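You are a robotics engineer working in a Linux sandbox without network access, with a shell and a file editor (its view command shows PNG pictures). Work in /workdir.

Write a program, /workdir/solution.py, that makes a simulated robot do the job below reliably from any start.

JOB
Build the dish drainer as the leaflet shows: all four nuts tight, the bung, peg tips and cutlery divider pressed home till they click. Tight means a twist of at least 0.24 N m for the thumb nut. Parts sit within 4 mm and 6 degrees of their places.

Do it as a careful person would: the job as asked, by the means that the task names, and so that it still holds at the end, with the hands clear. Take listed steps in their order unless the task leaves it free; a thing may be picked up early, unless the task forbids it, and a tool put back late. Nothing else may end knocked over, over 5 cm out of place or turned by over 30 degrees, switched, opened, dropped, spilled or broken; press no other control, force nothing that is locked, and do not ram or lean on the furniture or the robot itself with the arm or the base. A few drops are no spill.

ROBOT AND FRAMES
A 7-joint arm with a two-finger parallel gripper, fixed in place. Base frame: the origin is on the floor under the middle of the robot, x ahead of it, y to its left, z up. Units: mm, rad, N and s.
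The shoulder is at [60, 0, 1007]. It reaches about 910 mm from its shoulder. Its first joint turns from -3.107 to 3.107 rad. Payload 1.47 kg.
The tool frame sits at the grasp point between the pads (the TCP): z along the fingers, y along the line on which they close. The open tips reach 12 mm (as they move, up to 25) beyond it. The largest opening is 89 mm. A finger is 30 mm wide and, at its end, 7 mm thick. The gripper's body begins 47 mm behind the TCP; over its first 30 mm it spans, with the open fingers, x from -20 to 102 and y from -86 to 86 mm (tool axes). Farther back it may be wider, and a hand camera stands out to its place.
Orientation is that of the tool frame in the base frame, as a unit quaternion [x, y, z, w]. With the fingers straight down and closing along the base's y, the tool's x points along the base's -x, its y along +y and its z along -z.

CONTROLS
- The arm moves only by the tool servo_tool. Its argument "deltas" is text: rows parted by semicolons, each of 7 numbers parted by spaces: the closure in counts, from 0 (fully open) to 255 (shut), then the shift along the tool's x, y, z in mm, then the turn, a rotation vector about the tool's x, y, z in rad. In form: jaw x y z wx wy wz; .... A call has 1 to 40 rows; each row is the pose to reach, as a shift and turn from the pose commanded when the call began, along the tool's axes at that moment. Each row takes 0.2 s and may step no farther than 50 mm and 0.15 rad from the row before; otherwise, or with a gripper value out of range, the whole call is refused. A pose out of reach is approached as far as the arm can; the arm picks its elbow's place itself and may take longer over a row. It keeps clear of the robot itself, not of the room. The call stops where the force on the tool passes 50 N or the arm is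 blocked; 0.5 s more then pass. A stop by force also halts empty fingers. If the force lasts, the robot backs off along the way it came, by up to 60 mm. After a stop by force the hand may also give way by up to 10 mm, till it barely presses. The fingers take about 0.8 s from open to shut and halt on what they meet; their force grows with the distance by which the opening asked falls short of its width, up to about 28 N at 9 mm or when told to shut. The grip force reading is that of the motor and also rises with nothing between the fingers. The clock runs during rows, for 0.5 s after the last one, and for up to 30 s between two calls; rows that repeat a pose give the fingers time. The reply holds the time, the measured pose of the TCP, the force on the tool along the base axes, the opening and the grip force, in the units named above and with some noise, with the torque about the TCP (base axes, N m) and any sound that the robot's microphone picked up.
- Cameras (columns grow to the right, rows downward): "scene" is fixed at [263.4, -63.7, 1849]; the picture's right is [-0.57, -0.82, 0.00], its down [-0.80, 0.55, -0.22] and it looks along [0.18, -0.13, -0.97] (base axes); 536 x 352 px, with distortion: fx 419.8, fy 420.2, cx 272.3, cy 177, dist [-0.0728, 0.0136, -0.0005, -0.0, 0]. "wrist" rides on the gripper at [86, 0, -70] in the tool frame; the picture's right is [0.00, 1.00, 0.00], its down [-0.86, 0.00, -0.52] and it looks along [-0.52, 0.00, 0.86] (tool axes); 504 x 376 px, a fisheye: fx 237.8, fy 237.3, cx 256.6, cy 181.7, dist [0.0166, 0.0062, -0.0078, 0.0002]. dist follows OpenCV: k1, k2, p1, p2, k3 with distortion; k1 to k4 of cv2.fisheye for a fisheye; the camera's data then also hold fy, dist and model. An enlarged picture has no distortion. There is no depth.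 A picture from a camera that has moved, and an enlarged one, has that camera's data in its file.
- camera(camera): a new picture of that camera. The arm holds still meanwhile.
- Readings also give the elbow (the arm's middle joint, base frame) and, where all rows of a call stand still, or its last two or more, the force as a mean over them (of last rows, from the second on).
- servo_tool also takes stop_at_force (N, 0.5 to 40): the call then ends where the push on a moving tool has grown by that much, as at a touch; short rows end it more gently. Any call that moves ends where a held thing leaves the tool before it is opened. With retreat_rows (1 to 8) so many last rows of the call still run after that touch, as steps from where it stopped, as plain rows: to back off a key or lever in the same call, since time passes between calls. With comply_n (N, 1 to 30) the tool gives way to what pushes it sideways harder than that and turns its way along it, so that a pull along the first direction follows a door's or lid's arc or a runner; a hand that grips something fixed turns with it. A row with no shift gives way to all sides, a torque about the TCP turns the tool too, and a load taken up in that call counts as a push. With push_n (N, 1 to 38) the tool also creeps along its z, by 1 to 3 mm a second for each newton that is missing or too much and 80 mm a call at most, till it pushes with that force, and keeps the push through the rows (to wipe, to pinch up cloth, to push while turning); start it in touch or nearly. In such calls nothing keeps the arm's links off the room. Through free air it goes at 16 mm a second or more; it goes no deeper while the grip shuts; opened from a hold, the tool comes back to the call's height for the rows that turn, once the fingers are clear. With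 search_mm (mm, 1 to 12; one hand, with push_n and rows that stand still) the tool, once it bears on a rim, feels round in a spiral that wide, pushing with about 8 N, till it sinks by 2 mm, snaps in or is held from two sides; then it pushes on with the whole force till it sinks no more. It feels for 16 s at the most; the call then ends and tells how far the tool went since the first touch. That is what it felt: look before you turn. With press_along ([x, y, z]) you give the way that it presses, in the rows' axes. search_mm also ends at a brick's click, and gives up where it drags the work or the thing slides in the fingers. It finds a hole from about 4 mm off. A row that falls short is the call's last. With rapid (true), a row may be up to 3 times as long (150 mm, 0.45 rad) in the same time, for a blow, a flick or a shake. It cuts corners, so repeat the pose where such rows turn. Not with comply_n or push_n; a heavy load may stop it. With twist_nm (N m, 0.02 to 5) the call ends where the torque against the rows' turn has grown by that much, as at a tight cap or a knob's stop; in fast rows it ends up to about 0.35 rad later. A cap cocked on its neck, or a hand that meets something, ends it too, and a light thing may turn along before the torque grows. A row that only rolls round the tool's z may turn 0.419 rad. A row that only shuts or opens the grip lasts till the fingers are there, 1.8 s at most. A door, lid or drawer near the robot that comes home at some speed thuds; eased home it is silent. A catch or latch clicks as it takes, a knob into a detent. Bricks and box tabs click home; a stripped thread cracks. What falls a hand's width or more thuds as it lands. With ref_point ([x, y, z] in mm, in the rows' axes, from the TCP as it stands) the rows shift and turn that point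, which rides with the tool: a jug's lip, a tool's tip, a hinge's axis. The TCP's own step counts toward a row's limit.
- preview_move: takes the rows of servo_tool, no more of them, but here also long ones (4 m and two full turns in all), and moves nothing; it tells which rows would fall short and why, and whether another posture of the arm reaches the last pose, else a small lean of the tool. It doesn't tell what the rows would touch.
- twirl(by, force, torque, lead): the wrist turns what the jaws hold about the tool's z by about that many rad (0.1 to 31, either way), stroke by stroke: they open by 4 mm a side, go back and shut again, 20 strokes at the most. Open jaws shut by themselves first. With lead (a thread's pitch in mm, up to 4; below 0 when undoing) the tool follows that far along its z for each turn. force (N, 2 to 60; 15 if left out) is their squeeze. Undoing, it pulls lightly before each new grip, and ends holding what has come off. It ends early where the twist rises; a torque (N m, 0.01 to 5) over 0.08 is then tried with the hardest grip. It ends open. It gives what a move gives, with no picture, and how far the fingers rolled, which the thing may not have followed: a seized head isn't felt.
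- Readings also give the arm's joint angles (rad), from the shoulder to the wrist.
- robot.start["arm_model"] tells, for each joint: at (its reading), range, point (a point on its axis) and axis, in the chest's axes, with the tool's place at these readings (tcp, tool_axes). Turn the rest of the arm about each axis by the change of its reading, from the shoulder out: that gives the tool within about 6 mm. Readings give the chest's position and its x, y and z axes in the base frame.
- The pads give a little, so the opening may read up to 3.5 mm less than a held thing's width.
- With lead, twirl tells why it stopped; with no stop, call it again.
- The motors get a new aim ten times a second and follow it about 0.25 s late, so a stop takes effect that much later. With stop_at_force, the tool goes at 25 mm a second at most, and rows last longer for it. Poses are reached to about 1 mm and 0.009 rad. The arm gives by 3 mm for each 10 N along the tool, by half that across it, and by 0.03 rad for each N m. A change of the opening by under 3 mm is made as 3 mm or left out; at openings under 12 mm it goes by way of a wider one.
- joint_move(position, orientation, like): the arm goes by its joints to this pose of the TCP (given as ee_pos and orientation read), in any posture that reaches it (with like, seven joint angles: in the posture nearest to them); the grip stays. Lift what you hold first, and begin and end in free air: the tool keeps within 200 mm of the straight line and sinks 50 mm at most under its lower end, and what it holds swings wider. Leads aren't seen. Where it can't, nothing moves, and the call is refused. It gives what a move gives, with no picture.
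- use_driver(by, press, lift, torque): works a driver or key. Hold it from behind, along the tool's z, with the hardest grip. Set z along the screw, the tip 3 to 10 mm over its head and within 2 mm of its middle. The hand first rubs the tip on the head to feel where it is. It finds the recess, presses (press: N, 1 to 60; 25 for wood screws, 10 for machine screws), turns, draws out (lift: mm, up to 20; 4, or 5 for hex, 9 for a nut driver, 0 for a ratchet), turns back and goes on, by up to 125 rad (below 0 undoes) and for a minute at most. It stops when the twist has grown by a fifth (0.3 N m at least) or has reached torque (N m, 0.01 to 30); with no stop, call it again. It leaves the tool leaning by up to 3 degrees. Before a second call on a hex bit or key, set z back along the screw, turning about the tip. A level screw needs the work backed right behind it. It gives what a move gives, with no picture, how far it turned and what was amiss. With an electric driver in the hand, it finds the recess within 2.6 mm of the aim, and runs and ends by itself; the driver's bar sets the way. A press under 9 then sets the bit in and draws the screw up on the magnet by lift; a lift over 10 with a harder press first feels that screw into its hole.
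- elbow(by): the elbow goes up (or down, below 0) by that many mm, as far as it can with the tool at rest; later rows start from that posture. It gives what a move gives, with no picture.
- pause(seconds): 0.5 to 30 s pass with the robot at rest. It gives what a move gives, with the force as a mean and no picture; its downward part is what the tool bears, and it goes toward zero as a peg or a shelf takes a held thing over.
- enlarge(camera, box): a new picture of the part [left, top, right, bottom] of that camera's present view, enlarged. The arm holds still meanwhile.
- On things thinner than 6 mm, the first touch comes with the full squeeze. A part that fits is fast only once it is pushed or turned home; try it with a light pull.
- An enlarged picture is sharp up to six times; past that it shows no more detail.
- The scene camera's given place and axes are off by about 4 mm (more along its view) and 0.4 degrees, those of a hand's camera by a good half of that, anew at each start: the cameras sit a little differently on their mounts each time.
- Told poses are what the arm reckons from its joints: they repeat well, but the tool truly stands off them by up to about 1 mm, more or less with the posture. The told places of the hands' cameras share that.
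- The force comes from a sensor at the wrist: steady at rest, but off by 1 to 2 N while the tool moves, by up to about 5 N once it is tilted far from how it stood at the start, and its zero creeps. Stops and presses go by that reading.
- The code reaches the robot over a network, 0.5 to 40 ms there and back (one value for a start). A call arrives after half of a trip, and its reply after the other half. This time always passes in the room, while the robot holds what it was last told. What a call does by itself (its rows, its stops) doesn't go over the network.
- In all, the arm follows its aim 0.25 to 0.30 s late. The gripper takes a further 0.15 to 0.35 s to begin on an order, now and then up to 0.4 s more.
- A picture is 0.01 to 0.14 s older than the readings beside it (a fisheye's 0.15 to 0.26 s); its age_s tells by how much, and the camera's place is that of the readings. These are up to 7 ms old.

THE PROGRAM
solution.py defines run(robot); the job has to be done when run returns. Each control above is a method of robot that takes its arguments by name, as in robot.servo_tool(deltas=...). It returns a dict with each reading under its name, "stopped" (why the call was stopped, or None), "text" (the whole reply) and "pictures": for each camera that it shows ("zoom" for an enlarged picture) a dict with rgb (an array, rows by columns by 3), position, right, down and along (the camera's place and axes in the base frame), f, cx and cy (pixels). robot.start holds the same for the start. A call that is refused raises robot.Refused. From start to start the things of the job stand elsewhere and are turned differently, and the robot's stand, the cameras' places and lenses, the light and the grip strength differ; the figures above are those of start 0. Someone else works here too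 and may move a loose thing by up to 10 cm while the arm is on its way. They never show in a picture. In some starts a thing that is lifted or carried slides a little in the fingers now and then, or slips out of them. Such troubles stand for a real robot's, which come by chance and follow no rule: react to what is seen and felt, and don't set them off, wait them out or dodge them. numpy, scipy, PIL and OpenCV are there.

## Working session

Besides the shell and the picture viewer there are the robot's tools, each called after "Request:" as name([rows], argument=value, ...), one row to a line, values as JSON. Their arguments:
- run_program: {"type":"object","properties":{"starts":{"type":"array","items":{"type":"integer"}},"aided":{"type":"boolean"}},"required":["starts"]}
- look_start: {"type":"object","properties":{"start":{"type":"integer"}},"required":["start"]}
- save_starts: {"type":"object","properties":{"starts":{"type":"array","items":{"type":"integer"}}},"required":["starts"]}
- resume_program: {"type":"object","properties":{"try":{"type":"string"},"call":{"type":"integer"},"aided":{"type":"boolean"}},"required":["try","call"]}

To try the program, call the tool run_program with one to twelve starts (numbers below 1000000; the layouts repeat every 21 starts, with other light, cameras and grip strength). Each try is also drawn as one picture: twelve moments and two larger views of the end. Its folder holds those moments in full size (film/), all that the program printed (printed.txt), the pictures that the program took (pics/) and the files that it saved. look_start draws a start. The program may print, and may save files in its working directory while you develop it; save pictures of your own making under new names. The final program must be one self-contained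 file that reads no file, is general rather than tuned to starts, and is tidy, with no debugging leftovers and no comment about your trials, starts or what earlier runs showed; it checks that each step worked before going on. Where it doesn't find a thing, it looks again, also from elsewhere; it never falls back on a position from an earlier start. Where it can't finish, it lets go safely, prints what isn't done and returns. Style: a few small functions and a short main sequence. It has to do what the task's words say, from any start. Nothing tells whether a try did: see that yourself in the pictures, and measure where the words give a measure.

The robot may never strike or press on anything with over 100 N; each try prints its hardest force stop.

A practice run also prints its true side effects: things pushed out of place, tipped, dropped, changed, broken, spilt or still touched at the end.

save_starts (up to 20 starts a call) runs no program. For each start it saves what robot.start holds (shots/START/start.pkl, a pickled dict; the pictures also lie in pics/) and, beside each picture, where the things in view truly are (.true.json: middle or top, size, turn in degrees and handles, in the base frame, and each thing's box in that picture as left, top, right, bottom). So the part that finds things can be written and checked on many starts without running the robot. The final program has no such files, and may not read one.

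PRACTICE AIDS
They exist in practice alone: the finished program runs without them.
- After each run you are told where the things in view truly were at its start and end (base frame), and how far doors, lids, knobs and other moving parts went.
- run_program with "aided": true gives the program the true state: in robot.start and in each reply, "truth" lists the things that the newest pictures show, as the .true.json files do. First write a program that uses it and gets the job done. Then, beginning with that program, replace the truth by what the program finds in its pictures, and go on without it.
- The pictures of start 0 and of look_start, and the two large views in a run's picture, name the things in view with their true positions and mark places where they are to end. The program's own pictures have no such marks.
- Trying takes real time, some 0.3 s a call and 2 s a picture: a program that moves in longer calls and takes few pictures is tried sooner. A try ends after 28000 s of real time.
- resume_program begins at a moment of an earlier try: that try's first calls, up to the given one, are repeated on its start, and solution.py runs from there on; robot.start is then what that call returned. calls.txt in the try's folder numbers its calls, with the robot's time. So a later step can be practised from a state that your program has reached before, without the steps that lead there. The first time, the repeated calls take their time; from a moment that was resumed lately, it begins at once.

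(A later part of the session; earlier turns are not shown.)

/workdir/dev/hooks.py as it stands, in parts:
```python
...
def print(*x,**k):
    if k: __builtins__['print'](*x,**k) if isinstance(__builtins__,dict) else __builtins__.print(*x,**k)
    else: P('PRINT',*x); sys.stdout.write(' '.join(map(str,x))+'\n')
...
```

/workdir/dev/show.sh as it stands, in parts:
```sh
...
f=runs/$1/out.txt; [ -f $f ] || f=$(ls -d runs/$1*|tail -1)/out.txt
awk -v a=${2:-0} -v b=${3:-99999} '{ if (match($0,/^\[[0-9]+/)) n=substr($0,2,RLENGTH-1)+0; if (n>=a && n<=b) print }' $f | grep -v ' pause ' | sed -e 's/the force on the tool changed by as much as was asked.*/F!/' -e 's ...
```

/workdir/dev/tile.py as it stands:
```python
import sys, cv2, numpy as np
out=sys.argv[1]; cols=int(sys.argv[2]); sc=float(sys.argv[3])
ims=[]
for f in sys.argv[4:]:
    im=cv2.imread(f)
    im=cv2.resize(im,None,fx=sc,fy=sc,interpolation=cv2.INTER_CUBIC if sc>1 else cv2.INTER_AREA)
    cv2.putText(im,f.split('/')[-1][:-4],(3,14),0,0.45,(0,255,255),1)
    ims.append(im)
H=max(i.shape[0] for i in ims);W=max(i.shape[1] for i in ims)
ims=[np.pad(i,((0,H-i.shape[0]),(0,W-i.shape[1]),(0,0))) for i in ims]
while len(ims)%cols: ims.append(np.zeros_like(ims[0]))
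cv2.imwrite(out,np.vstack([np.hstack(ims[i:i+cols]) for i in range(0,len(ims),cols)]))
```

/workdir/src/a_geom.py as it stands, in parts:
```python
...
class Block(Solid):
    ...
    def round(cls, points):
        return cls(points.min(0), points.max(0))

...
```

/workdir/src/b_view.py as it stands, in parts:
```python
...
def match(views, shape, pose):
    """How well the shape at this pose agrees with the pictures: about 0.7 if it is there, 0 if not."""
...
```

```bash
cd /workdir; f=runs/051_start108/out.txt; n=$(grep -n "tip slipped" $f | head -1 | cut -d: -f1); sed -n "$((n-9)),$((n))p" $f | cut -c1-170; echo; f=runs/051_start107/out.txt; n=$(grep -n "stops so far" $f | head -1 | cut -d: -f1); grep -n -E "PRINT|EXAMINE|chose bung|stock" $f | head -14 | cut -c1-140; sed -n "$((n-3)),$((n+2))p" $f | cut -c1-250
```

```text
[560 876]    pause {'seconds': 0.5} > 449.9 179.5 796.9 F 0.8 0.1 -0.5 T 0.03 w 37.7 J0.1,0.1,0.3,2.5,-0.0,0.4,-0.1
[561 876]    fit confirm TIP [146] 0.90 at [449.71 178.8  739.6 ] d [-0.17  0.1   0.  ] [ 0. -0. -0.] 0.1s
[562 877]    servo 1 148 -0.64 0.0353 4.79 0.0005 -0.0003 -0.0019  > 450.1 179.5 791.5 F 0.8 -0.2 -0.7 T 0.03 w 37.7 J0.1,0.1,0.3,2.5,-0.1,0.3,-0.1
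[563 878]    servo 5 148 -3.5 0 23.1 -0 -0 -0 {'stop_at_force': 8} > 450.3 180.0 768.3 F 0.8 0.1 -0.4 T 0.03 w 37.7 J0.2,0.2,0.2,2.5,-0.1,0.3,-0.0
[564 880]    servo 1 255 0 0 0 0 0 0  > 450.3 180.1 768.4 F 0.7 0.2 0.0 T 0.03 w 17.7 J0.2,0.2,0.2,2.5,-0.1,0.3,-0.0
[565 881]    servo 4 255 3.59 -0 -23.7 -0 0 -0  > 449.8 179.6 792.2 F 0.8 0.0 -0.6 T 0.03 w 17.7 J0.1,0.1,0.3,2.5,-0.1,0.3,-0.1
[565 881]    WAY tip corners 2 n 38 z [25, 26, 26, 26, 26, 26, 26, 26, 26, 26, 26, 94, 144] 150
[566 886]    servo 40 255 240 -352 -84.4 0.0758 0.0014 -0.499  > 405.1 247.3 794.2 F 0.8 -0.2 -0.5 T 0.03 w 0.0 J0.2,0.1,0.4,2.5,-0.1,0.3,-0.0 stopped in row 6: the held 
[567 887]    pause {'seconds': 0.5} > 405.1 247.4 794.2 F 0.9 -0.1 -0.6 T 0.04 w 0.0 J0.2,0.1,0.4,2.5,-0.1,0.3,-0.0 heard: thud, thud, thud, thud
[567 887] PRINT trying again: the tip slipped out of the fingers

9:[12 16]    stock gone [] lack [] [1, 2, 3, 4] 7.0s
28:[28 58] PRINT trying again: the bung is out of reach or hemmed in
34:[35 68]    stock gone [] lack ['bung'] [9, 10] 0.7s
37:[37 73] PRINT trying again: the arm did not get to its goal
55:[60 103]    stock gone [] lack ['bung'] [11, 12, 13, 14, 15, 16] 1.9s
152:[68 117]    EXAMINE bung [ 508. -169.] None 25.7s ('-0.01', [109, 110])
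250:[76 148]    EXAMINE bung [ 606. -173.] None 21.0s ('0.50', [203, 204])
348:[84 174]    EXAMINE bung [ 602. -100.] None 20.9s ('0.36', [297, 298])
445:[92 201]    EXAMINE bung [ 656. -144.] None 26.3s ('0.02', [391, 392])
542:[100 233]    EXAMINE bung [ 660. -180.] None 27.0s ('0.05', [485, 486])
543:[100 233] PRINT trying again: no bung is to be seen
556:[118 279]    stock gone [] lack [] [487, 488, 489, 490, 491, 492] 2.4s
557:[118 279]    chose bung [ 373. -148.  740.] polar [346.52  -0.18  -0.     0.  ] at [ 0.  0. 35.] 0.6s
560:[121 288]    stock gone [] lack [] [493] 0.4s
[33 67]    servo 4 0 -8.77 -121 -4.93 0.0789 0.0001 -0.143  > 804.3 63.1 1040.3 F 0.5 0.5 0.3 T -0.03 w 88.8 J0.0,0.6,0.1,1.2,-0.1,0.9,0.0
[34 68]    pause {'seconds': 0.5} > 804.4 62.6 1040.3 F 0.4 0.3 0.5 T -0.01 w 88.8 J0.0,0.6,0.1,1.2,-0.1,0.9,0.0
[35 68]    stock gone [] lack ['bung'] [9, 10] 0.7s
[36 72]    servo 11 0 -44.8 233 124 -0.141 0.0001 0.258  > 853.2 -164.0 1009.9 F -0.4 0.6 1.2 T -0.03 w 88.8 J-0.2,0.9,0.0,0.9,0.0,0.8,-0.0 stops so far: 1, the hardest at 62 N stopped in row 11: the force on the tool passed its limit at 62 N (the re
[37 73]    pause {'seconds': 0.5} > 852.8 -164.6 1008.2 F 0.2 0.6 0.1 T -0.04 w 88.8 J-0.2,0.9,0.0,0.9,0.0,0.8,-0.0 stops so far: 1, the hardest at 62 N
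[37 73] PRINT trying again: the arm did not get to its goal
```

```bash
cd /workdir; f=runs/051_start111/out.txt; n=$(grep -n "nut did not go in" $f | head -1 | cut -d: -f1); sed -n "$((n-14)),$((n+20))p" $f | grep -v -E "pause|WAY" | sed -e 's/ J[-0-9.,]*//' -e 's/the commanded pose.*//' -e 's/the force on the tool changed by as much as was asked/F/' | cut -c1-210; grep -n -E "did not go in|REST" $f | cut -c1-60 | tr '\n' ';'
```

```text
[149 226]    servo 8 255 80.8 85.9 -39.7 -0 -0.0003 -0.0188  > 459.0 351.7 832.7 F 0.2 -0.1 -0.2 T -0.01 w 25.2
[151 227]    fit sight_fixture BASE [45] 0.78 at [536.86 259.35 740.17] d [ 0.51  0.09 -0.33] [0.07 0.06 0.08] 0.2s
[152 228]    servo 1 255 0.11 0.382 1.94 -0 -0.0001 -0.0015 {'stop_at_force': 8} > 458.6 351.7 830.1 F 0.0 0.2 0.0 T -0.01 w 25.2
[154 229]    fit sight_held NUT [46] 0.63 at [458.52 351.67 801.99] d [-0.26 -0.31 -0.2 ] [ 0.44 -0.47  0.  ] 0.1s
[154 229]    fit sight_held NUT [47] 0.57 at [458.94 352.21 802.44] d [0.15 0.22 0.24] [ 1.05 -0.84  0.  ] 0.0s
[154 229]    fit sight_held NUT [48] 0.75 at [457.   350.08 800.08] d [-1.79 -1.91 -2.12] [-0.13  0.23 -0.  ] 0.2s
[155 229]    fit sight_seat ? [49] 0.93 at [459.18 351.25 771.5 ] d [ 0.26 -0.13 -0.  ] [-0.  0. -0.] 0.1s
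[156 230]    servo 1 255 2.46 0.357 13.8 -0.0012 0.0044 -0.0005  > 460.6 353.4 817.5 F -0.5 0.1 -0.3 T 0.0 w 25.2
[157 232]    servo 12 255 -0.0981 -0.0283 23.7 0 0 -0 {'stop_at_force': 6} > 460.1 353.0 809.5 F -0.6 -0.4 0.2 T 0.0 w 25.2 stopped in row 6: F; 
[158 234]    servo 8 255 0.0289 0.0123 15.7 0 -0 0 {'stop_at_force': 14} > 460.2 353.0 809.5 F -0.8 -0.2 0.4 T 0.01 w 25.2 stopped in row 5: F; 
[159 235]    servo 5 255 0 0 -13.3 0 0 -0 {'stop_at_force': 12} > 460.8 352.6 822.7 F -0.2 0.3 -0.3 T -0.02 w 25.2
[159 235] PRINT trying again: the nut did not go in
[160 236]    servo 2 255 0.166 0.13 -12 -0.0012 0.0041 -0.0018  > 461.1 353.3 834.7 F -0.1 0.3 -0.7 T 0.0 w 25.2
[162 237]    fit sight_fixture BASE [50] 0.77 at [536.83 259.28 740.17] d [-0.04 -0.06 -0.33] [-0.02  0.03 -0.06] 0.2s
[163 238]    servo 1 255 -0.243 -0.0009 1.9 -0.0002 -0.0006 0.001 {'stop_at_force': 8} > 460.9 353.2 833.3 F -0.3 -0.1 -0.2 T 0.0 w 25.2
[165 239]    fit sight_held NUT [51] 0.74 at [459.75 351.42 802.74] d [ 0.31 -0.18 -0.03] [ 0.01 -0.07 -0.  ] 0.1s
[165 239]    fit sight_held NUT [52] 0.73 at [459.72 351.38 802.66] d [ 0.28 -0.22 -0.1 ] [ 0.08 -0.15  0.  ] 0.0s
[165 239]    fit sight_held NUT [53] 0.74 at [459.74 351.41 802.66] d [ 0.3  -0.2  -0.11] [ 0.2  -0.22 -0.  ] 0.2s
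[166 239]    fit sight_seat ? [54] 0.93 at [459.39 351.25 771.5 ] d [ 0.42 -0.14 -0.  ] [-0.  0. -0.] 0.1s
[167 240]    servo 1 255 0.0045 -0.0119 16.1 0.0006 -0.0016 0.0003  > 460.9 352.8 817.0 F -0.4 0.3 -0.4 T 0.0 w 25.2
[168 242]    servo 12 255 -0.0736 -0.0101 23.1 0 -0 0 {'stop_at_force': 6} > 461.0 352.5 809.9 F -0.9 -0.1 0.1 T 0.0 w 25.2 stopped in row 6: F; 
[169 244]    servo 9 255 -0.101 -0.0082 16 0 -0 0 {'stop_at_force': 14} > 460.9 352.5 809.9 F -0.6 -0.1 0.3 T 0.0 w 25.2 stopped in row 6: F; 
[170 245]    servo 5 255 0.0817 0.0066 -13 0 -0 0 {'stop_at_force': 12} > 460.8 352.7 822.4 F -0.2 0.4 -0.5 T -0.01 w 25.2
[170 245] PRINT trying again: the nut did not go in
[171 246]    servo 2 255 0.111 -1.01 -12 0.0001 -0.0031 0.001  > 459.7 353.2 835.1 F -0.2 0.0 -0.3 T -0.02 w 25.2
[173 247]    fit sight_fixture BASE [55] 0.77 at [537.09 259.16 740.27] d [ 0.26 -0.12 -0.23] [-0.    0.08  0.04] 0.2s
[174 248]    servo 1 255 0.0276 0.402 1.98 0 -0.0009 -0.0004 {'stop_at_force': 8} > 460.5 353.1 832.5 F -0.1 0.2 0.0 T 0.01 w 25.2
190:[159 235] PRINT trying again: the nut did not go in;205:[170 245] PRINT trying again: the nut did not go in;220:[181 255] PRINT trying again: the nut did not go in;235:[192 266] PRINT trying again: the nut did not go in;240:[194 266]    REST 2.6 [400. 507. 741.] lean 0 polar [611;414:[343 493] PRINT trying again: the nut did not go in;430:[355 503] PRINT trying again: the nut did not go in;446:[367 514] PRINT trying again: the nut did not go in;461:[378 524] PRINT trying again: the nut did not go in;466:[380 525]    REST 2.7 [298. 405. 741.] lean 0 polar [471;
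```

```bash
cd /workdir; python dev/tile.py /tmp/t.png 3 0.8 runs/051_start111/fits/{046,048,051}.jpg runs/051_start107/fits/{002,009,010}.jpg; grep -h "CAL level" runs/051_start1{07,11}/out.txt | cut -c1-120; grep -h "inserted nut" runs/051_start1{11,12}/out.txt | cut -c1-90; f=runs/051_start111/out.txt; grep -E "sight_held NUT" $f | sed -n '16,18p;19,21p' | cut -c1-130
```

```text
[28 58]    CAL level 740.0 [-0.05  0.86 -7.11 -0.   -0.    0.  ] leaflet [ 702.62 -140.44]
[33 64]    CAL level 740.5 [-2.84  0.12  1.6  -0.02  0.01  0.03] leaflet [667.92 376.46]
[223 312]    inserted nut [-0.57 -0.37  3.74] [ 0.18  0.09 -0.18]
[285 409]    inserted nut [0.02 0.11 3.37] [ 0.01  0.05 -0.02]
[409 566]    inserted nut [-0.11  0.09  3.39] [-0.02  0.09  0.01]
[474 657]    inserted nut [-0.2  -0.15  3.34] [ 0.11 -0.06  0.  ]
[132 205]    inserted nut [-0.14 -0.25  3.64] [-0.17  0.07  0.67]
[187 291]    inserted nut [-0.29 -0.42  3.55] [-0.2  -0.06 -0.18]
[255 382]    inserted nut [ 0.3  -0.3   3.61] [ 0.04 -0.06 -0.05]
[315 470]    inserted nut [-0.13  0.07  3.62] [-0.17 -0.38 -0.03]
[197 274]    fit sight_held NUT [68] 0.78 at [400.15 506.83 765.95] d [ 0.08 -0.19  0.02] [-0.12  0.18 -0.  ] 0.1s
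[197 274]    fit sight_held NUT [69] 0.78 at [400.18 506.89 766.03] d [ 0.11 -0.13  0.11] [-0.12  0.2  -0.  ] 0.0s
[197 274]    fit sight_held NUT [70] 0.78 at [400.17 506.86 765.97] d [ 0.1  -0.17  0.05] [-0.05  0.17  0.  ] 0.3s
[219 308]    fit sight_held NUT [74] 0.68 at [459.04 351.15 802.44] d [ 0.21 -0.15 -0.46] [0.2  0.07 0.  ] 0.1s
[219 308]    fit sight_held NUT [75] 0.68 at [459.04 351.12 802.37] d [ 0.22 -0.18 -0.53] [ 0.18 -0.02 -0.  ] 0.0s
[219 308]    fit sight_held NUT [76] 0.74 at [458.47 350.52 801.6 ] d [-0.36 -0.78 -1.3 ] [0.11 0.07 0.  ] 0.2s
```

View /tmp/t.png

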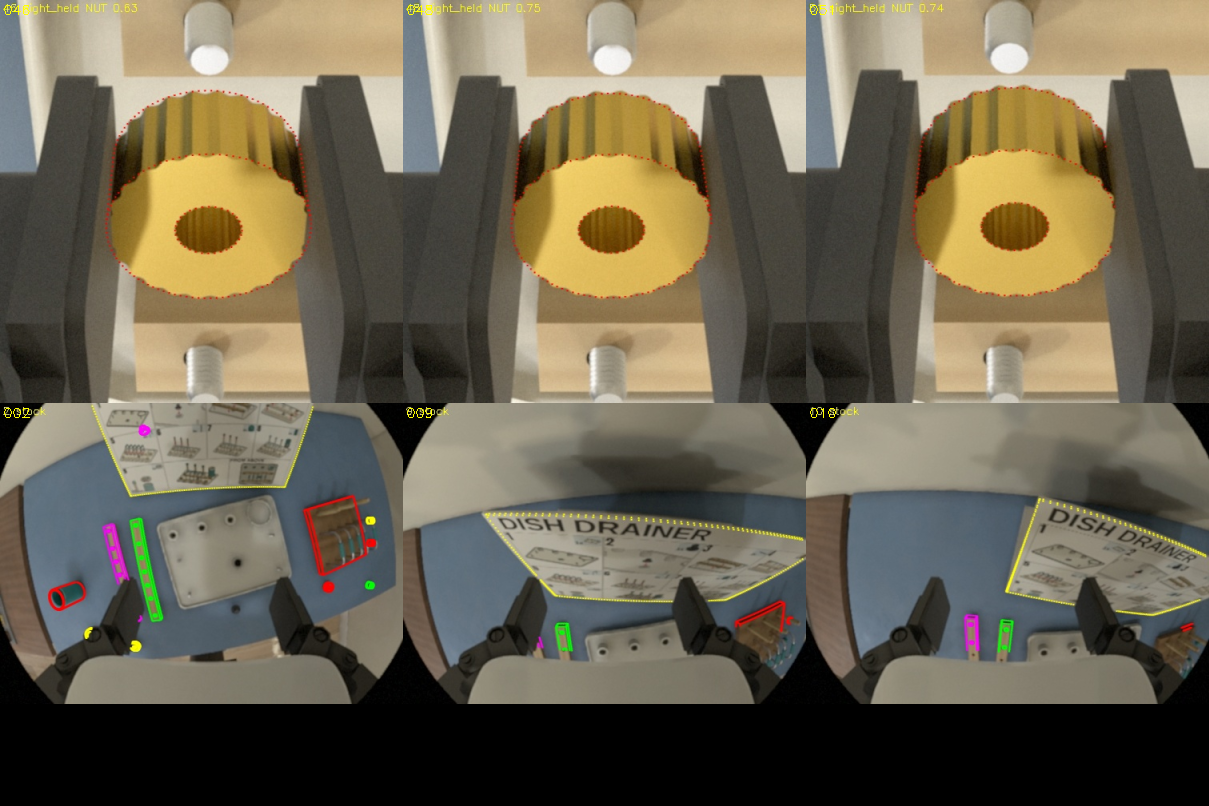

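```bash
cd /workdir; cat > dev/bias.py <<'E'
import glob,re,collections,numpy as np,sys
D=collections.defaultdict(list)
for f in sorted(glob.glob('runs/046*/out.txt')+glob.glob('runs/05[1-9]*/out.txt')):
    g=collections.defaultdict(list)
    for l in open(f):
        m=re.match(r'\[(\d+) \d+\]\s+fit sight_held (\S+) \[(\d+)\] (\S+) at \[.*?\] d \[(.*?)\] \[(.*?)\]',l)
        if m: g[m.group(1)].append((float(m.group(4)),m.group(2),m.group(3),np.array(m.group(5).split(),float),np.array(m.group(6).split(),float)))
    for c,v in g.items():
        if len(v)>=3: D[v[0][1]].append((v[2][3][2],v[2][0]-v[0][0],v[1][0]-v[0][0],v[0][0],f[5:-8],v[0][2]))
if __name__=='__main__':
  for k,v in D.items():
    a=np.array([e[:4] for e in v]); print(k,len(v),'free dz',np.percentile(a[:,0],[5,25,50,75,95]).round(1),'gain',np.percentile(a[:,1],[25,50,75,95]).round(2),'picked',(a[:,1]>0.08).sum(),'score',np.median(a[:,3]))
E
python dev/bias.py; grep -E "^\[(2[89]|30) " runs/051_start107/out.txt | cut -c1-120 | head -4; grep -h "hemmed" -A3 runs/051_start115/out.txt | cut -c1-110 | head; grep -h "CAL" runs/051_start115/out.txt | cut -c1-120; grep "stops so far" runs/051_start115/out.txt | head -1 | cut -c1-140
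```

```text
BUNG 24 free dz [-0.8 -0.5 -0.1  0.1  0.5] gain [0.   0.   0.01 0.01] picked 1 score 0.725
RAIL 96 free dz [-0.6 -0.4 -0.2 -0.1  0.1] gain [0.   0.   0.   0.01] picked 0 score 0.9
NUT 110 free dz [-1.6 -1.1 -0.6 -0.3  0.1] gain [0.   0.01 0.04 0.07] picked 3 score 0.71
HOOP 125 free dz [-2.3 -0.3  0.1  0.4  1.9] gain [-0.01  0.    0.01  0.06] picked 5 score 0.69
PEG 69 free dz [-1.2 -0.6 -0.3 -0.   0.5] gain [0.   0.   0.01 0.02] picked 0 score 0.79
TIP 68 free dz [0.  0.4 0.8 1.1 1.6] gain [-0.01 -0.01  0.    0.01] picked 0 score 0.83
CUP 22 free dz [-0.9 -0.5 -0.3 -0.2  0. ] gain [0.   0.   0.01 0.02] picked 0 score 0.89
DIVIDER 22 free dz [-0.4 -0.2  0.   0.4  0.7] gain [0.   0.   0.   0.01] picked 0 score 0.74
[28 58]    pause {'seconds': 0.5} > 517.2 -103.5 777.5 F 0.0 0.4 0.6 T 0.02 w 0.0 J-0.6,0.3,0.4,2.2,-0.2,0.6,-2.1
[28 58]    CAL level 740.0 [-0.05  0.86 -7.11 -0.   -0.    0.  ] leaflet [ 702.62 -140.44]
[28 58] STATE step 0 bung
[28 58] PRINT trying again: the bung is out of reach or hemmed in
[27 58] PRINT trying again: the bung is out of reach or hemmed in
[28 60]    servo 3 255 -0.118 0.35 -113 -0 0 -0  > 451.6 -140.2 889.6 F -0.1 -0.1 0.0 T 0.0 w 0.0 J-0.8,-0.1,0
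[29 64]    servo 21 0 -215 222 -149 -0.575 0.248 2.26  > 737.6 -254.6 1039.7 F -0.1 -0.8 -0.3 T 0.04 w 88.8 J-
[30 66]    pause {'seconds': 0.5} > 737.4 -254.8 1040.1 F 0.0 -0.9 -0.3 T 0.04 w 88.8 J-0.4,0.5,0.1,1.3,-0.0,0
[27 58]    CAL level 740.2 [ 1.39  1.35  1.44  0.34 -0.04 -0.01] leaflet [ 646.06 -309.95]
[26 57]    servo 30 255 0.0484 -0.244 44 -0 0 -0 {'stop_at_force': 4} > 451.4 -140.3 777.6 F 0.2 0.4 0.8 T 0.0 w 0.0 J-0.8,0.2,0.4,2.4,-0.2,
```

```bash
cd /workdir; ls; wc -l src/*.py; cat src/f_bench.py
```

```text
backup
dev
pics
runs
shots
solution.py
src
start0
  251 src/a_geom.py
  190 src/b_view.py
  143 src/c_kit.py
  104 src/d_spot.py
  244 src/e_arm.py
  495 src/f_bench.py
  285 src/g_pick.py
  304 src/h_place.py
 2016 total
# ---------------------------------------------------------------- what stands on the table

SAFE = 125.0  # over this height nothing stands but the leaflet and the built pegs
LOW = 26.0  # at this height a part is carried over the bare table
COLUMN = np.vstack([circle(100, SHOULDER[2] + z, 15, SHOULDER[:2])[0] for z in range(-260, 100, 20)])


def depth_in(polygon, point):
    """How far a point lies within a polygon, seen from above; below 0 outside."""
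    return cv2.pointPolygonTest(polygon, (float(point[0]), float(point[1])), True)


@dataclass(eq=False)
class Thing:
    kind: Kind
    pose: np.ndarray
    fallen: bool = False  # it does not stand as it was laid out
    cramped: bool = False  # it has to be taken out of a tight spot and put down again
    doubt: float = 0.0  # grows with each attempt to take it; 1 for a held part that does not show clearly

    @property
    def cloud(self):
        return apply(self.pose, self.kind.shape.cloud)

    @property
    def solids(self):
        return self.kind.shape.placed(self.pose)

    @property
    def footprint(self):
        return cv2.convexHull(self.cloud[:, :2].astype(np.float32))

    def overlies(self, pose, depth=-4):
        return depth_in(self.footprint, pose[:3, 3]) > depth

    def overlaps(self, other):
        footprint = self.footprint
        return any(depth_in(footprint, point) > 4 for point in other.cloud)


class Room:
    """The points that the arm must keep off, over a table at some level."""

    def __init__(self, points, level):
        self.tree, self.points, self.level = cKDTree(points), np.vstack([points, COLUMN]), level

    def gaps(self, tool, blocks):
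        """How far (up to 30 mm) each block in the tool's frame, and lastly the forearm, is from the points."""
        middle = apply(tool, (0, 0, -60))
        near = apply(inv(tool), self.points[np.linalg.norm(self.points[:, :2] - middle[:2], axis=1) < 190])
        links = forearm(tool)
        behind = min(self.tree.query(links)[0].min(), links[:, 2].min() - self.level) - 55
        return np.array([block.distance(near).min(initial=30) for block in blocks] + [min(behind, 30)])

    def headroom(self, tool, blocks):
        """How far the lowest of some blocks in the tool's frame is over the table."""
        return tool[2, 3] - self.level + min(np.minimum(block.low * tool[2, :3], block.high * tool[2, :3]).sum()
                                             for block in blocks)

    def rise(self, pose, blocks, margin):
        """How far a pose must go up for some blocks in its frame to pass over everything; below 0 if it may sink."""
        points = self.tree.data
        near = apply(inv(pose), points[np.linalg.norm(points[:, :2] - pose[:2, 3], axis=1) < 240])
        corners = np.array([(block.low - margin, block.high + margin) for block in blocks])
        rises = (near - corners[:, :, None]) / (pose[2, :3] + 1e-9)
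        enter, leave = rises.min(1).max(2), rises.max(1).min(2)
        return leave[enter < leave].max(initial=LOW - self.headroom(pose, blocks))

    def forearm_rise(self, tool):
        """How far a pose must go up for the forearm to pass over everything."""
        offsets = self.tree.data[self.tree.data[:, 2] > self.level + 50, None] - forearm(tool)
        return offsets[np.linalg.norm(offsets[..., :2], axis=2) < 65, 2].max(initial=-np.inf) + 65

    def effort(self, tool, width):
        """How awkward a pose of the hand is; infinite if it cannot be taken."""
        if tool[2, 2] > 0.05 or abs(tool[2, 0]) > 0.9 or not 152 < stretch(tool) < 646 or recline(tool) > 0.68:
            return np.inf
        polar, needed, blocks = to_polar(tool), stretch(tool), hand_blocks(width) + [CAMERA]
        if abs(polar[3]) > 2.6 or self.headroom(tool, blocks) < 1:
            return np.inf
        gaps = self.gaps(tool, blocks)
        if gaps.min() < 0.5:
            return np.inf
        crowding = (np.r_[1, 2, 6, 1, 2, 6, 10, 3, 10, 20] / (gaps + 1)).sum()
        strain = max(needed - 605, 175 - needed, 0) / 20
        slant = np.linalg.norm(polar[4:])
        return crowding + strain + 4 * slant + 2 * slant ** 4 + 0.15 * abs(polar[3])


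class Bench:
    """The arm, and all that it knows to be on the table."""

    def __init__(self, robot):
        self.arm = Arm(robot)
        self.level = 740.0  # the table's height; a guess until the fingers have felt it
        self.edge = self.base = self.holder = self.leaflet = None
        self.loose, self.built = [], []  # built things have their poses in the base's frame
        self.held = None  # with its pose in the tool's frame
        self.taken = None  # the part last taken, as it stood
        self.lost = None  # where a missing part was last
        self.sweeps = itertools.cycle([(480, 380, 4), (640, 310, 6), (300, 310, 6)])  # radius, height, pictures
        self.bumps = []  # points at which the fingers met something unseen
        self.doubted = []  # parts that a close look did not confirm
        self.stuck = False  # a long move has fallen short

    def things(self, *but):
        fitted = [Thing(part.kind, self.base.pose @ part.pose) for part in self.built if part not in but]
        return [thing for thing in [self.base, self.holder, self.leaflet] + self.loose + fitted
                if thing and thing not in but]

    def room(self, *but):
        return Room(np.vstack([thing.cloud for thing in self.things(*but)] + self.bumps + [np.zeros(3)]), self.level)

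    def carried(self):
        return [Thing(self.held.kind, self.arm.tool @ self.held.pose)] if self.held else []

    def covers(self, *but):
        """The solids that can stand between the camera and some things."""
        return [solid for thing in self.things(*but) + self.carried() for solid in thing.solids]

    def lacking(self, kind):
        """How many parts of a kind are not accounted for."""
        known = sum(thing.kind is kind for thing in self.things() + self.carried())
        return sum(step.kind is kind for step in PLAN) - known

    def on_table(self, pose):
        return depth_in(self.edge, pose[:3, 3]) > -8

    def check_hold(self):
        """If the held part is gone, it is to be looked for first under the hand."""
        if self.held and self.arm.width < self.held.kind.thinnest - 6:
            kind, self.lost, self.held = self.held.kind, self.arm.tool @ self.held.pose, None
            if not self.taken.fallen and apart(self.lost, self.taken.pose) < 30:
                self.loose.append(Thing(kind, self.taken.pose, doubt=-10))
            raise Trouble(f"the {kind.name} slipped out of the fingers")

    def arrive(self, goal, done):
        """Checks the hold and the hand's place after a long move, and keeps the elbow up."""
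        arm = self.arm
        if not done:
            arm.rest()
        self.check_hold()
        self.stuck = not done and differ(goal, arm.tool, 4, 0.03)
        if self.stuck:
            raise Trouble("the arm did not get to its goal")
        if 0.6 < abs(arm.joints[2]) < 1.5:
            arm.call("elbow", by=200)

    def travel(self, goal, width=None):
        """Takes the hand to a pose, high over what is in its way; an empty one opens to a width meanwhile."""
        arm, room = self.arm, self.room()
        start, blocks = arm.aim, hand_blocks(max(width or 0, arm.width)) + [CAMERA]
        if self.held:
            width, blocks = None, blocks + [Block.round(self.held.cloud)]
        for height in np.arange(self.level + SAFE + 25, self.level + 460, 20):
            a, b = (within_reach(shift(z=max(height - pose[2, 3], 0)) @ pose, 635) for pose in (start, goal))
            across = arc(a, b, arm.joints[6])
            if all(room.headroom(pose, blocks) > SAFE - 2 and room.gaps(pose, blocks).min() > 24
                   for pose in [a] + across):
                break
        done = a[2, 3] < start[2, 3] + 1 or arm.move(a)
        if done and width is not None:
            arm.aim_jaw(width)
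        self.arrive(goal, done and arm.follow(across + plumb(b[2, 3], goal)))

    def low_way(self, room, corners, goal, pace):
        """Poses that take the held part past some corners and over a goal, no higher than it must go."""
        arm, held = self.arm, self.held
        hand, box = hand_blocks(arm.width) + [CAMERA], [Block.round(held.kind.shape.cloud)]
        margin = (28 if held.kind in (HOOP, PEG, CUP) else 16) + held.doubt * held.kind.size
        unseen = CUP.top * self.lacking(CUP)

        def cleared(tool):
            rises = room.rise(tool, hand, 12), room.rise(tool @ held.pose, box, margin), room.forearm_rise(tool)
            return shift(z=max(rises) + unseen) @ tool

        poses = [cleared(within_reach(cleared(pose), 640))
                 for pose in route(arm.aim, corners, goal, arm.joints[6], pace)]
        heights = maximum_filter1d([pose[2, 3] for pose in poses], 3)
        heights = np.minimum(np.maximum.accumulate(heights), np.maximum.accumulate(heights[::-1])[::-1])
        heights[-1] = max(heights[-1], goal[2, 3])
        return [arm.aim] + [within_reach(shift(z=z - pose[2, 3]) @ pose, 643) for z, pose in zip(heights, poses)]

    def carry(self, goal):
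        """Takes the held part over a goal by a way that is low and keeps off the table's edge."""
        room, base = self.room(), self.base.pose
        front, depth = 160 * np.sign(apply(inv(base), SHOULDER)[1]), (inv(base) @ goal)[1, 3]
        rounds = [apply(base, [(-x, front, 0), (x, front, 0), (x, depth, 0)]) for x in (-215, 215)]
        detours = [corners[i:j] for corners in rounds for i, j in itertools.combinations(range(4), 2)]

        def risk(corners):
            places = np.array([(tool @ self.held.pose)[:3, 3] for tool in self.low_way(room, corners, goal, 45)])
            hazards = [1 + ((place[2] - self.level) / 30) ** 2 + 15 * np.exp(-depth_in(self.edge, place) / 60)
                       for place in (places[1:] + places[:-1]) / 2]
            return np.linalg.norm(np.diff(places, axis=0), axis=1) @ hazards

        way = self.low_way(room, min([[]] + detours * int(apart(self.arm.aim, goal) > 60), key=risk), goal, 20)
        self.arrive(way[-1], self.arm.follow([pose for a, b in zip(way, way[1:]) for pose in straight(a, b, 22)]))

    def unwind(self):
        """Brings the arm back to its usual posture, high over the table, if its joints have drifted round."""
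        arm = self.arm
        if abs(arm.joints[2]) < 0.8 and abs(arm.joints[4]) < 2 and not self.stuck:
            return
        azimuth, wrist = np.clip(to_polar(arm.aim)[[0, 3]], -2, 2)
        goal = from_polar([azimuth, 460, self.level + 310, wrist, 0, 0, 0])
        if self.stuck and arm.aim[2, 3] < goal[2, 3]:
            arm.follow(plumb(arm.aim[2, 3], within_reach(shift(z=goal[2, 3] - arm.aim[2, 3]) @ arm.aim)))
        try:
            self.travel(goal)
        except Trouble:
            if arm.tool[2, 3] < self.level + 230:
                raise
        if arm.swing(goal, [azimuth, -0.07, 0, 1.88, 0, 1.33, wrist]):
            self.travel(goal)


# ---------------------------------------------------------------- finding things

def overhead(bench, azimuth, radius, height):
    """A picture down on the table, with the TCP this high over it."""
    pitch = np.clip((radius - 260) / 400, 0, 0.5)
    pose = from_polar([azimuth, max(radius, 260), bench.level + height, 0, 0, pitch, 0])
    bench.unwind()
    bench.travel(within_reach(pose), WIDEST)
    return bench.arm.look()


def beside(bench, pose, side, height):
    azimuth, radius = to_polar(pose)[:2]
    return overhead(bench, azimuth + side / radius, radius - 0.37 * height, height)


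def around(bench, pose):
    """Two pictures of a place, from either side of it."""
    return [beside(bench, pose, side, 300) for side in (-70, 70)]


def sweep(bench):
    """Pictures of the whole table, from other places each time."""
    radius, height, count = next(bench.sweeps)
    azimuths = 0.15 + np.linspace(-0.175, 0.175, count) * (count + 2)
    order = 1 if bearing(bench.arm.tool[:3, 3]) < 0.15 else -1
    return [overhead(bench, azimuth, radius, height) for azimuth in azimuths[::order]]


def table_middle(bench):
    return np.r_[SHOULDER[:2] + (350, 0), bench.level]


def take_stock(bench, views, middle, radius):
    """Brings the parts on the table up to date with some views; gives those that were not in their places."""
    standing = [part for part in bench.loose if part.kind in LOOSE and not part.fallen]
    views = [view.behind(bench.covers(*standing)) for view in views]
    field, gone = Survey(views, np.r_[middle[:2], bench.level], radius), []
    for kind in LOOSE:
        known = [part for part in standing if part.kind is kind]
        shown = [part for part in known if np.abs(part.cloud - middle)[:, :2].max() < radius - 30
                 and any(view.behind(bench.covers(part)).shows(part.cloud, 15).mean() > 0.85
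                         for view in views if view.scale(part.pose[:3, 3]) > 0.52)]
        found = field.find(kind, len(known) + bench.lacking(kind) + 1) if shown or bench.lacking(kind) else []
        for part in known:
            same = [i for i, pose in enumerate(found) if apart(pose, part.pose) < 16]
            if same:
                part.pose = found.pop(same[0])
            elif part in shown:
                bench.loose.remove(part)
                gone.append(part)
        for part in [Thing(kind, pose) for pose in found if bench.on_table(pose)]:
            others = bench.things(bench.leaflet) + [other for other in bench.doubted if other.kind is kind]
            if bench.lacking(kind) and not any(other.overlaps(part) for other in others):
                bench.loose.append(part)
    return gone


def survey(bench):
    """Finds the base, the leaflet, the holder and the loose parts."""
    views = []
    for _ in range(3):
        views += sweep(bench)
        whole = Survey(views, table_middle(bench), 800)
        bases, holders = whole.find(BASE), whole.find(HOLDER)
        if bases and holders:
            break
    else:
        raise Trouble("the base or the holder is not to be seen")
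    bench.base = Thing(BASE, bases[0])
    facing = bearing(bases[0][:3, 3]) - np.pi / 2 + np.arange(-1, 1, 0.05)
    leaflets = Survey(views, bases[0][:3, 3], 480).find(LEAFLET, yaws=facing)
    bench.leaflet = Thing(LEAFLET, leaflets[0]) if leaflets else None
    turned = [holders[0] @ turn(z=k * np.pi / 2) for k in range(4)]
    bench.holder = Thing(HOLDER, max(turned, key=lambda pose: sum(
        match(views, kind.shape, pose @ slot) for kind, slot in SLOTS)))
    bench.loose = [Thing(kind, bench.holder.pose @ slot) for kind, slot in SLOTS]
    for again in range(3):
        if any(bench.lacking(kind) for kind in LOOSE):
            views += sweep(bench) if again else []
            bench.edge = Survey(views, table_middle(bench), 800).edge()
            take_stock(bench, views, table_middle(bench), 800)


def crossed(views, kind, guess):
    """A guess slid over the first of two views and then along its sight, to suit the second; with its score."""
    score, pose = slide(views[0], kind.shape, guess, 4 + 0.65 * kind.size, np.eye(3)[:2])
    more, pose = slide(views[1], kind.shape, pose, 25, unit(pose[None, :3, 3] - views[0].eye))
    return score + more, pose


def polished(views, kind, pose, level):
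    """A pose pulled freely onto the edges of some views, and kept above a level."""
    pose = refine(views, kind.shape, pose, pose, (8, 8, 8, 0.2, 0.2, 0.2), pose @ kind.middle)
    return max(pose, kind.resting(pose, level), key=lambda pose: pose[2, 3])


def evidence(views, kind, pose):
    """For how many edges a part at a pose accounts in some views, and its mean score in them."""
    about = shift(*pose[:3, 3])
    scores = np.array([fit([view], kind.shape, pose, (2, 2, 0, 0, 0, 0), 2.5, about)[0] for view in views])
    return (scores - 0.4) @ [len(seen_outline(view, kind.shape, pose)[0]) for view in views], scores.mean()


def any_poses(views, kind, point, level):
    """Likely poses of a part near a point, however it lies; the best first."""
    small = [view.reduced(min(30 / (kind.size * view.scale(point)), 1)) for view in views]
    found = []
    for tilt in np.arange(8 if kind.long else 13) * np.pi / 12:
        yaws = np.arange(0, 2 * np.pi, 0.16 / max(np.sin(tilt), kind.long, 0.01))
        for sector in np.array_split(yaws, 1 + len(yaws) // 8):
            guesses = [shift(*point) @ turn(z=yaw) @ turn(x=tilt) @ inv(kind.middle) for yaw in sector]
            pose = max((crossed(small, kind, kind.resting(guess, level)) for guess in guesses), key=first)[1]
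            pose = polished(views, kind, polished(small, kind, pose, level), level)
            edges, score = evidence(views, kind, pose)
            if score > 0.58:
                found.append((edges, pose))
    return [pose for _, pose in sorted(found, key=first, reverse=True)]


def coloured(view, part):
    """Whether a view shows a part's colour where the part is thought to be."""
    pixels = view.project(part.cloud[view.shows(part.cloud)]).round().astype(int)
    hits = tones_of(view)[pixels[:, 1], pixels[:, 0]] == list(PALETTE).index(part.kind.tone)
    return hits.sum() >= {HOOP: 0, BUNG: 0.65}.get(part.kind, 0.27) * len(hits)


def right_way_round(bench, pose):
    """The pose of the lying cup or its reverse, whichever suits a slanting look at one of its ends."""
    arm, room, middle = bench.arm, bench.room(), pose @ CUP.middle

    def drawback(tool):
        return room.effort(tool, WIDEST) - 25 * abs(unit((inv(middle) @ tool @ arm.mount)[:3, 3])[2])

    bench.travel(min((shift(*middle[:3, 3]) @ downward(yaw, pitch) @ shift(z=-170)
                      for yaw in YAWS for pitch in PITCHES), key=drawback))
    views = [arm.zoom(apply(pose, CUP.shape.cloud)).behind(bench.covers())]
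    return max(pose, middle @ turn(x=np.pi) @ inv(CUP.middle), key=lambda pose: evidence(views, CUP, pose))


def examine(bench, kind, spot):
    """The part that is near a spot, from close looks on two sides; None if there is none."""
    floors = (bench.base, FLOOR), (bench.holder, HOLDER.top)
    level = bench.level + max(height * fixture.overlies(spot, kind.size / 2) for fixture, height in floors)
    point, views = np.r_[spot[:2, 3], level + 10], []
    for side in (-85, 85):
        whole = beside(bench, spot, side, 170)
        views.append(bench.arm.zoom(point[None], kind.size + 30).behind(bench.covers()))
    known = [part.pose @ kind.middle for part in bench.things() if part.kind is kind]
    poses = [pose for pose in any_poses(views, kind, point, level)
             if all(apart(pose @ kind.middle, other) > 14 for other in known)]
    if not poses or not coloured(whole, Thing(kind, poses[0])):
        return None
    pose = right_way_round(bench, poses[0]) if kind is CUP and abs(poses[0][2, 2]) < 0.6 else poses[0]
    if lean(pose) > 0.2 or (kind in LOOSE and pose[2, 3] > bench.level + 5):
        return Thing(kind, pose, fallen=True)
    return Thing(kind, kind.resting(upright(pose, 0), bench.level) if kind in LOOSE else pose)


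def confirm(bench, views, part, needed):
    """Corrects the pose of a loose part from some views; False if it is not there."""
    kind, about = part.kind, part.pose
    spread = {HOOP: (1.5, 1.5, 0, 0.1, 0.005, 0.02), PEG: (1.5, 1.5, 0, 0.02, 0.02, 0)}.get(
        kind, (10, 10, 0, 0, 0, 0.05 * bool(kind.period)))
    if part.fallen:
        spread, about = (5, 5, 0.5, 0.03, 0.03, 0.1), shift(*part.cloud.mean(0))
    guesses = [part.pose @ other for other in LOOKALIKES.get(kind, [SAME])]
    score, pose = fit([view.behind(bench.covers(part)) for view in views], kind.shape, part.pose, spread,
                      13 if kind in LOOSE else 8, about, guesses)
    there = score > needed and apart(pose @ kind.middle, part.pose @ kind.middle) < 20
    if there:
        part.pose = pose
    return there


def restock(bench, kind):
    """Looks in the holder for parts of a kind that are not accounted for."""
    views = refind(bench, bench.holder)
    for part in [Thing(kind, bench.holder.pose @ slot) for suited, slot in SLOTS if suited is kind]:
        known = any(apart(part.pose, other.pose) < 15 for other in bench.loose)
        if bench.lacking(kind) and not known and confirm(bench, views, part, 0.35):
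            bench.loose.append(part)


def search(bench, kind):
    """Looks for a missing part, standing or fallen: round where it was last, or else all over the table."""
    near, bench.lost = bench.lost, None
    if kind not in LOOSE:
        restock(bench, kind)
        if not bench.lacking(kind):
            return
    views = sweep(bench) if near is None else around(bench, near)
    take_stock(bench, views, table_middle(bench), 800)
    if not bench.lacking(kind):
        return
    alike = [thing for thing in bench.things() if thing.kind.tone == kind.tone or thing is bench.leaflet]
    covers = [(solid, at) for thing in alike for solid, at in thing.solids if not isinstance(solid, Wire)]
    spots = Survey([view.behind(covers) for view in views], table_middle(bench), 800).patches(kind)
    spots = [spot for spot in spots if bench.on_table(spot) and not any(thing.overlies(spot) for thing in alike)
             and abs(bearing(spot[:3, 3])) < 1.9 and apart(spot, shift(*SHOULDER)) < 950]
    for spot in sorted(spots, key=lambda spot: apart(spot, bench.base.pose if near is None else near))[:5]:
        part = examine(bench, kind, spot)
        if part:
            return bench.loose.append(part)


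def relocate(bench, fixture, pose):
    """Sets the base or the holder at a pose, level on the table, with what stands in it."""
    pose = shift(*pose[:2, 3], bench.level) @ turn(z=heading(pose))
    for part in bench.loose:
        if fixture is bench.holder and fixture.overlies(part.pose):
            part.pose = pose @ inv(fixture.pose) @ part.pose
    fixture.pose = pose


def sight_fixture(bench, fixture, view):
    """Corrects the pose of the base or the holder from a view; False if it is not there."""
    score, pose = fit([view.behind(bench.covers(fixture))], fixture.kind.shape, fixture.pose,
                      (8, 8, 2, 0.004, 0.004, 0.03), 10)
    if score > 0.45:
        relocate(bench, fixture, pose)
    return score > 0.45


def refind(bench, fixture):
    """Finds the base or the holder after it has been moved; gives the views of it."""
    views = [view.behind(solid for thing in bench.carried() for solid in thing.solids)
             for view in around(bench, fixture.pose)]
    for pose in Survey(views, fixture.pose[:3, 3], 320).find(fixture.kind):
        spin = wrap(heading(pose) - heading(fixture.pose), fixture.kind.period)
        relocate(bench, fixture, shift(*pose[:3, 3]) @ turn(z=heading(fixture.pose) + spin))
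        return views
    raise Trouble(f"the {fixture.kind.name} is not to be seen")


def calibrate(bench):
    """Finds how the camera sits on the hand, from views of the base on all sides and a touch on its floor."""
    arm, base = bench.arm, bench.base
    marks = BASE.shape.cloud[::25]
    sights = []
    bench.unwind()
    for wrist in (2.4, 0.8, -0.8, -2.4):
        polar = to_polar(base.pose @ shift(z=SAFE + 25) @ downward(0))
        bench.travel(from_polar(np.r_[polar[:3], wrist, 0, 0, 0]) @ shift(-35), 0)
        view = arm.look()
        score, pose = fit([view], BASE.shape, base.pose, (20, 20, 15, 0.02, 0.02, 0.1), 22,
                          guesses=[shift(z=z) @ base.pose for z in range(-16, 17, 4)])
        if score < 0.45:
            raise Trouble("the base is not where it was seen")
        seen = marks[view.shows(apply(pose, marks))]
        sights.append((view, seen, view.project(apply(pose, seen))))

    def misfit(x):
        pose = shift(*x[:3]) @ base.pose @ turn(z=x[3])
        gaps = [view.project(apply(view.pose @ inv(from_twist(x[4:])) @ inv(view.pose) @ pose, seen)) - pixels
                for view, seen, pixels in sights]
        return np.r_[np.concatenate(gaps).ravel(), x[4:] / (3, 3, 3, 0.005, 0.005, 0.005)]

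    x = least_squares(misfit, np.zeros(10)).x
    if np.std(misfit(x)) > 1:
        raise Trouble("the views of the base do not agree")
    base.pose = shift(*x[:3]) @ base.pose @ turn(z=x[3])
    spot = frame(arm.tool[:3, :3], apply(base.pose, (-50, -10, FLOOR + tips_beyond(0))))
    arm.move(shift(z=22) @ spot)
    if arm.move(shift(z=-22) @ spot, 1.5, stop_at_force=4):
        raise Trouble("the fingers did not meet the floor of the base")
    arm.rest()
    error = arm.tool[2, 3] - spot[2, 3]
    if abs(error) > 17:
        raise Trouble("the floor of the base is not where it was seen")
    arm.mount = shift(z=-error) @ arm.mount @ from_twist(x[4:])
    bench.level = base.pose[2, 3] + error
    rise = shift(z=bench.level - bench.holder.pose[2, 3])
    for thing in bench.things(base):
        thing.pose = rise @ thing.pose
    base.pose[2, 3] = bench.level
```

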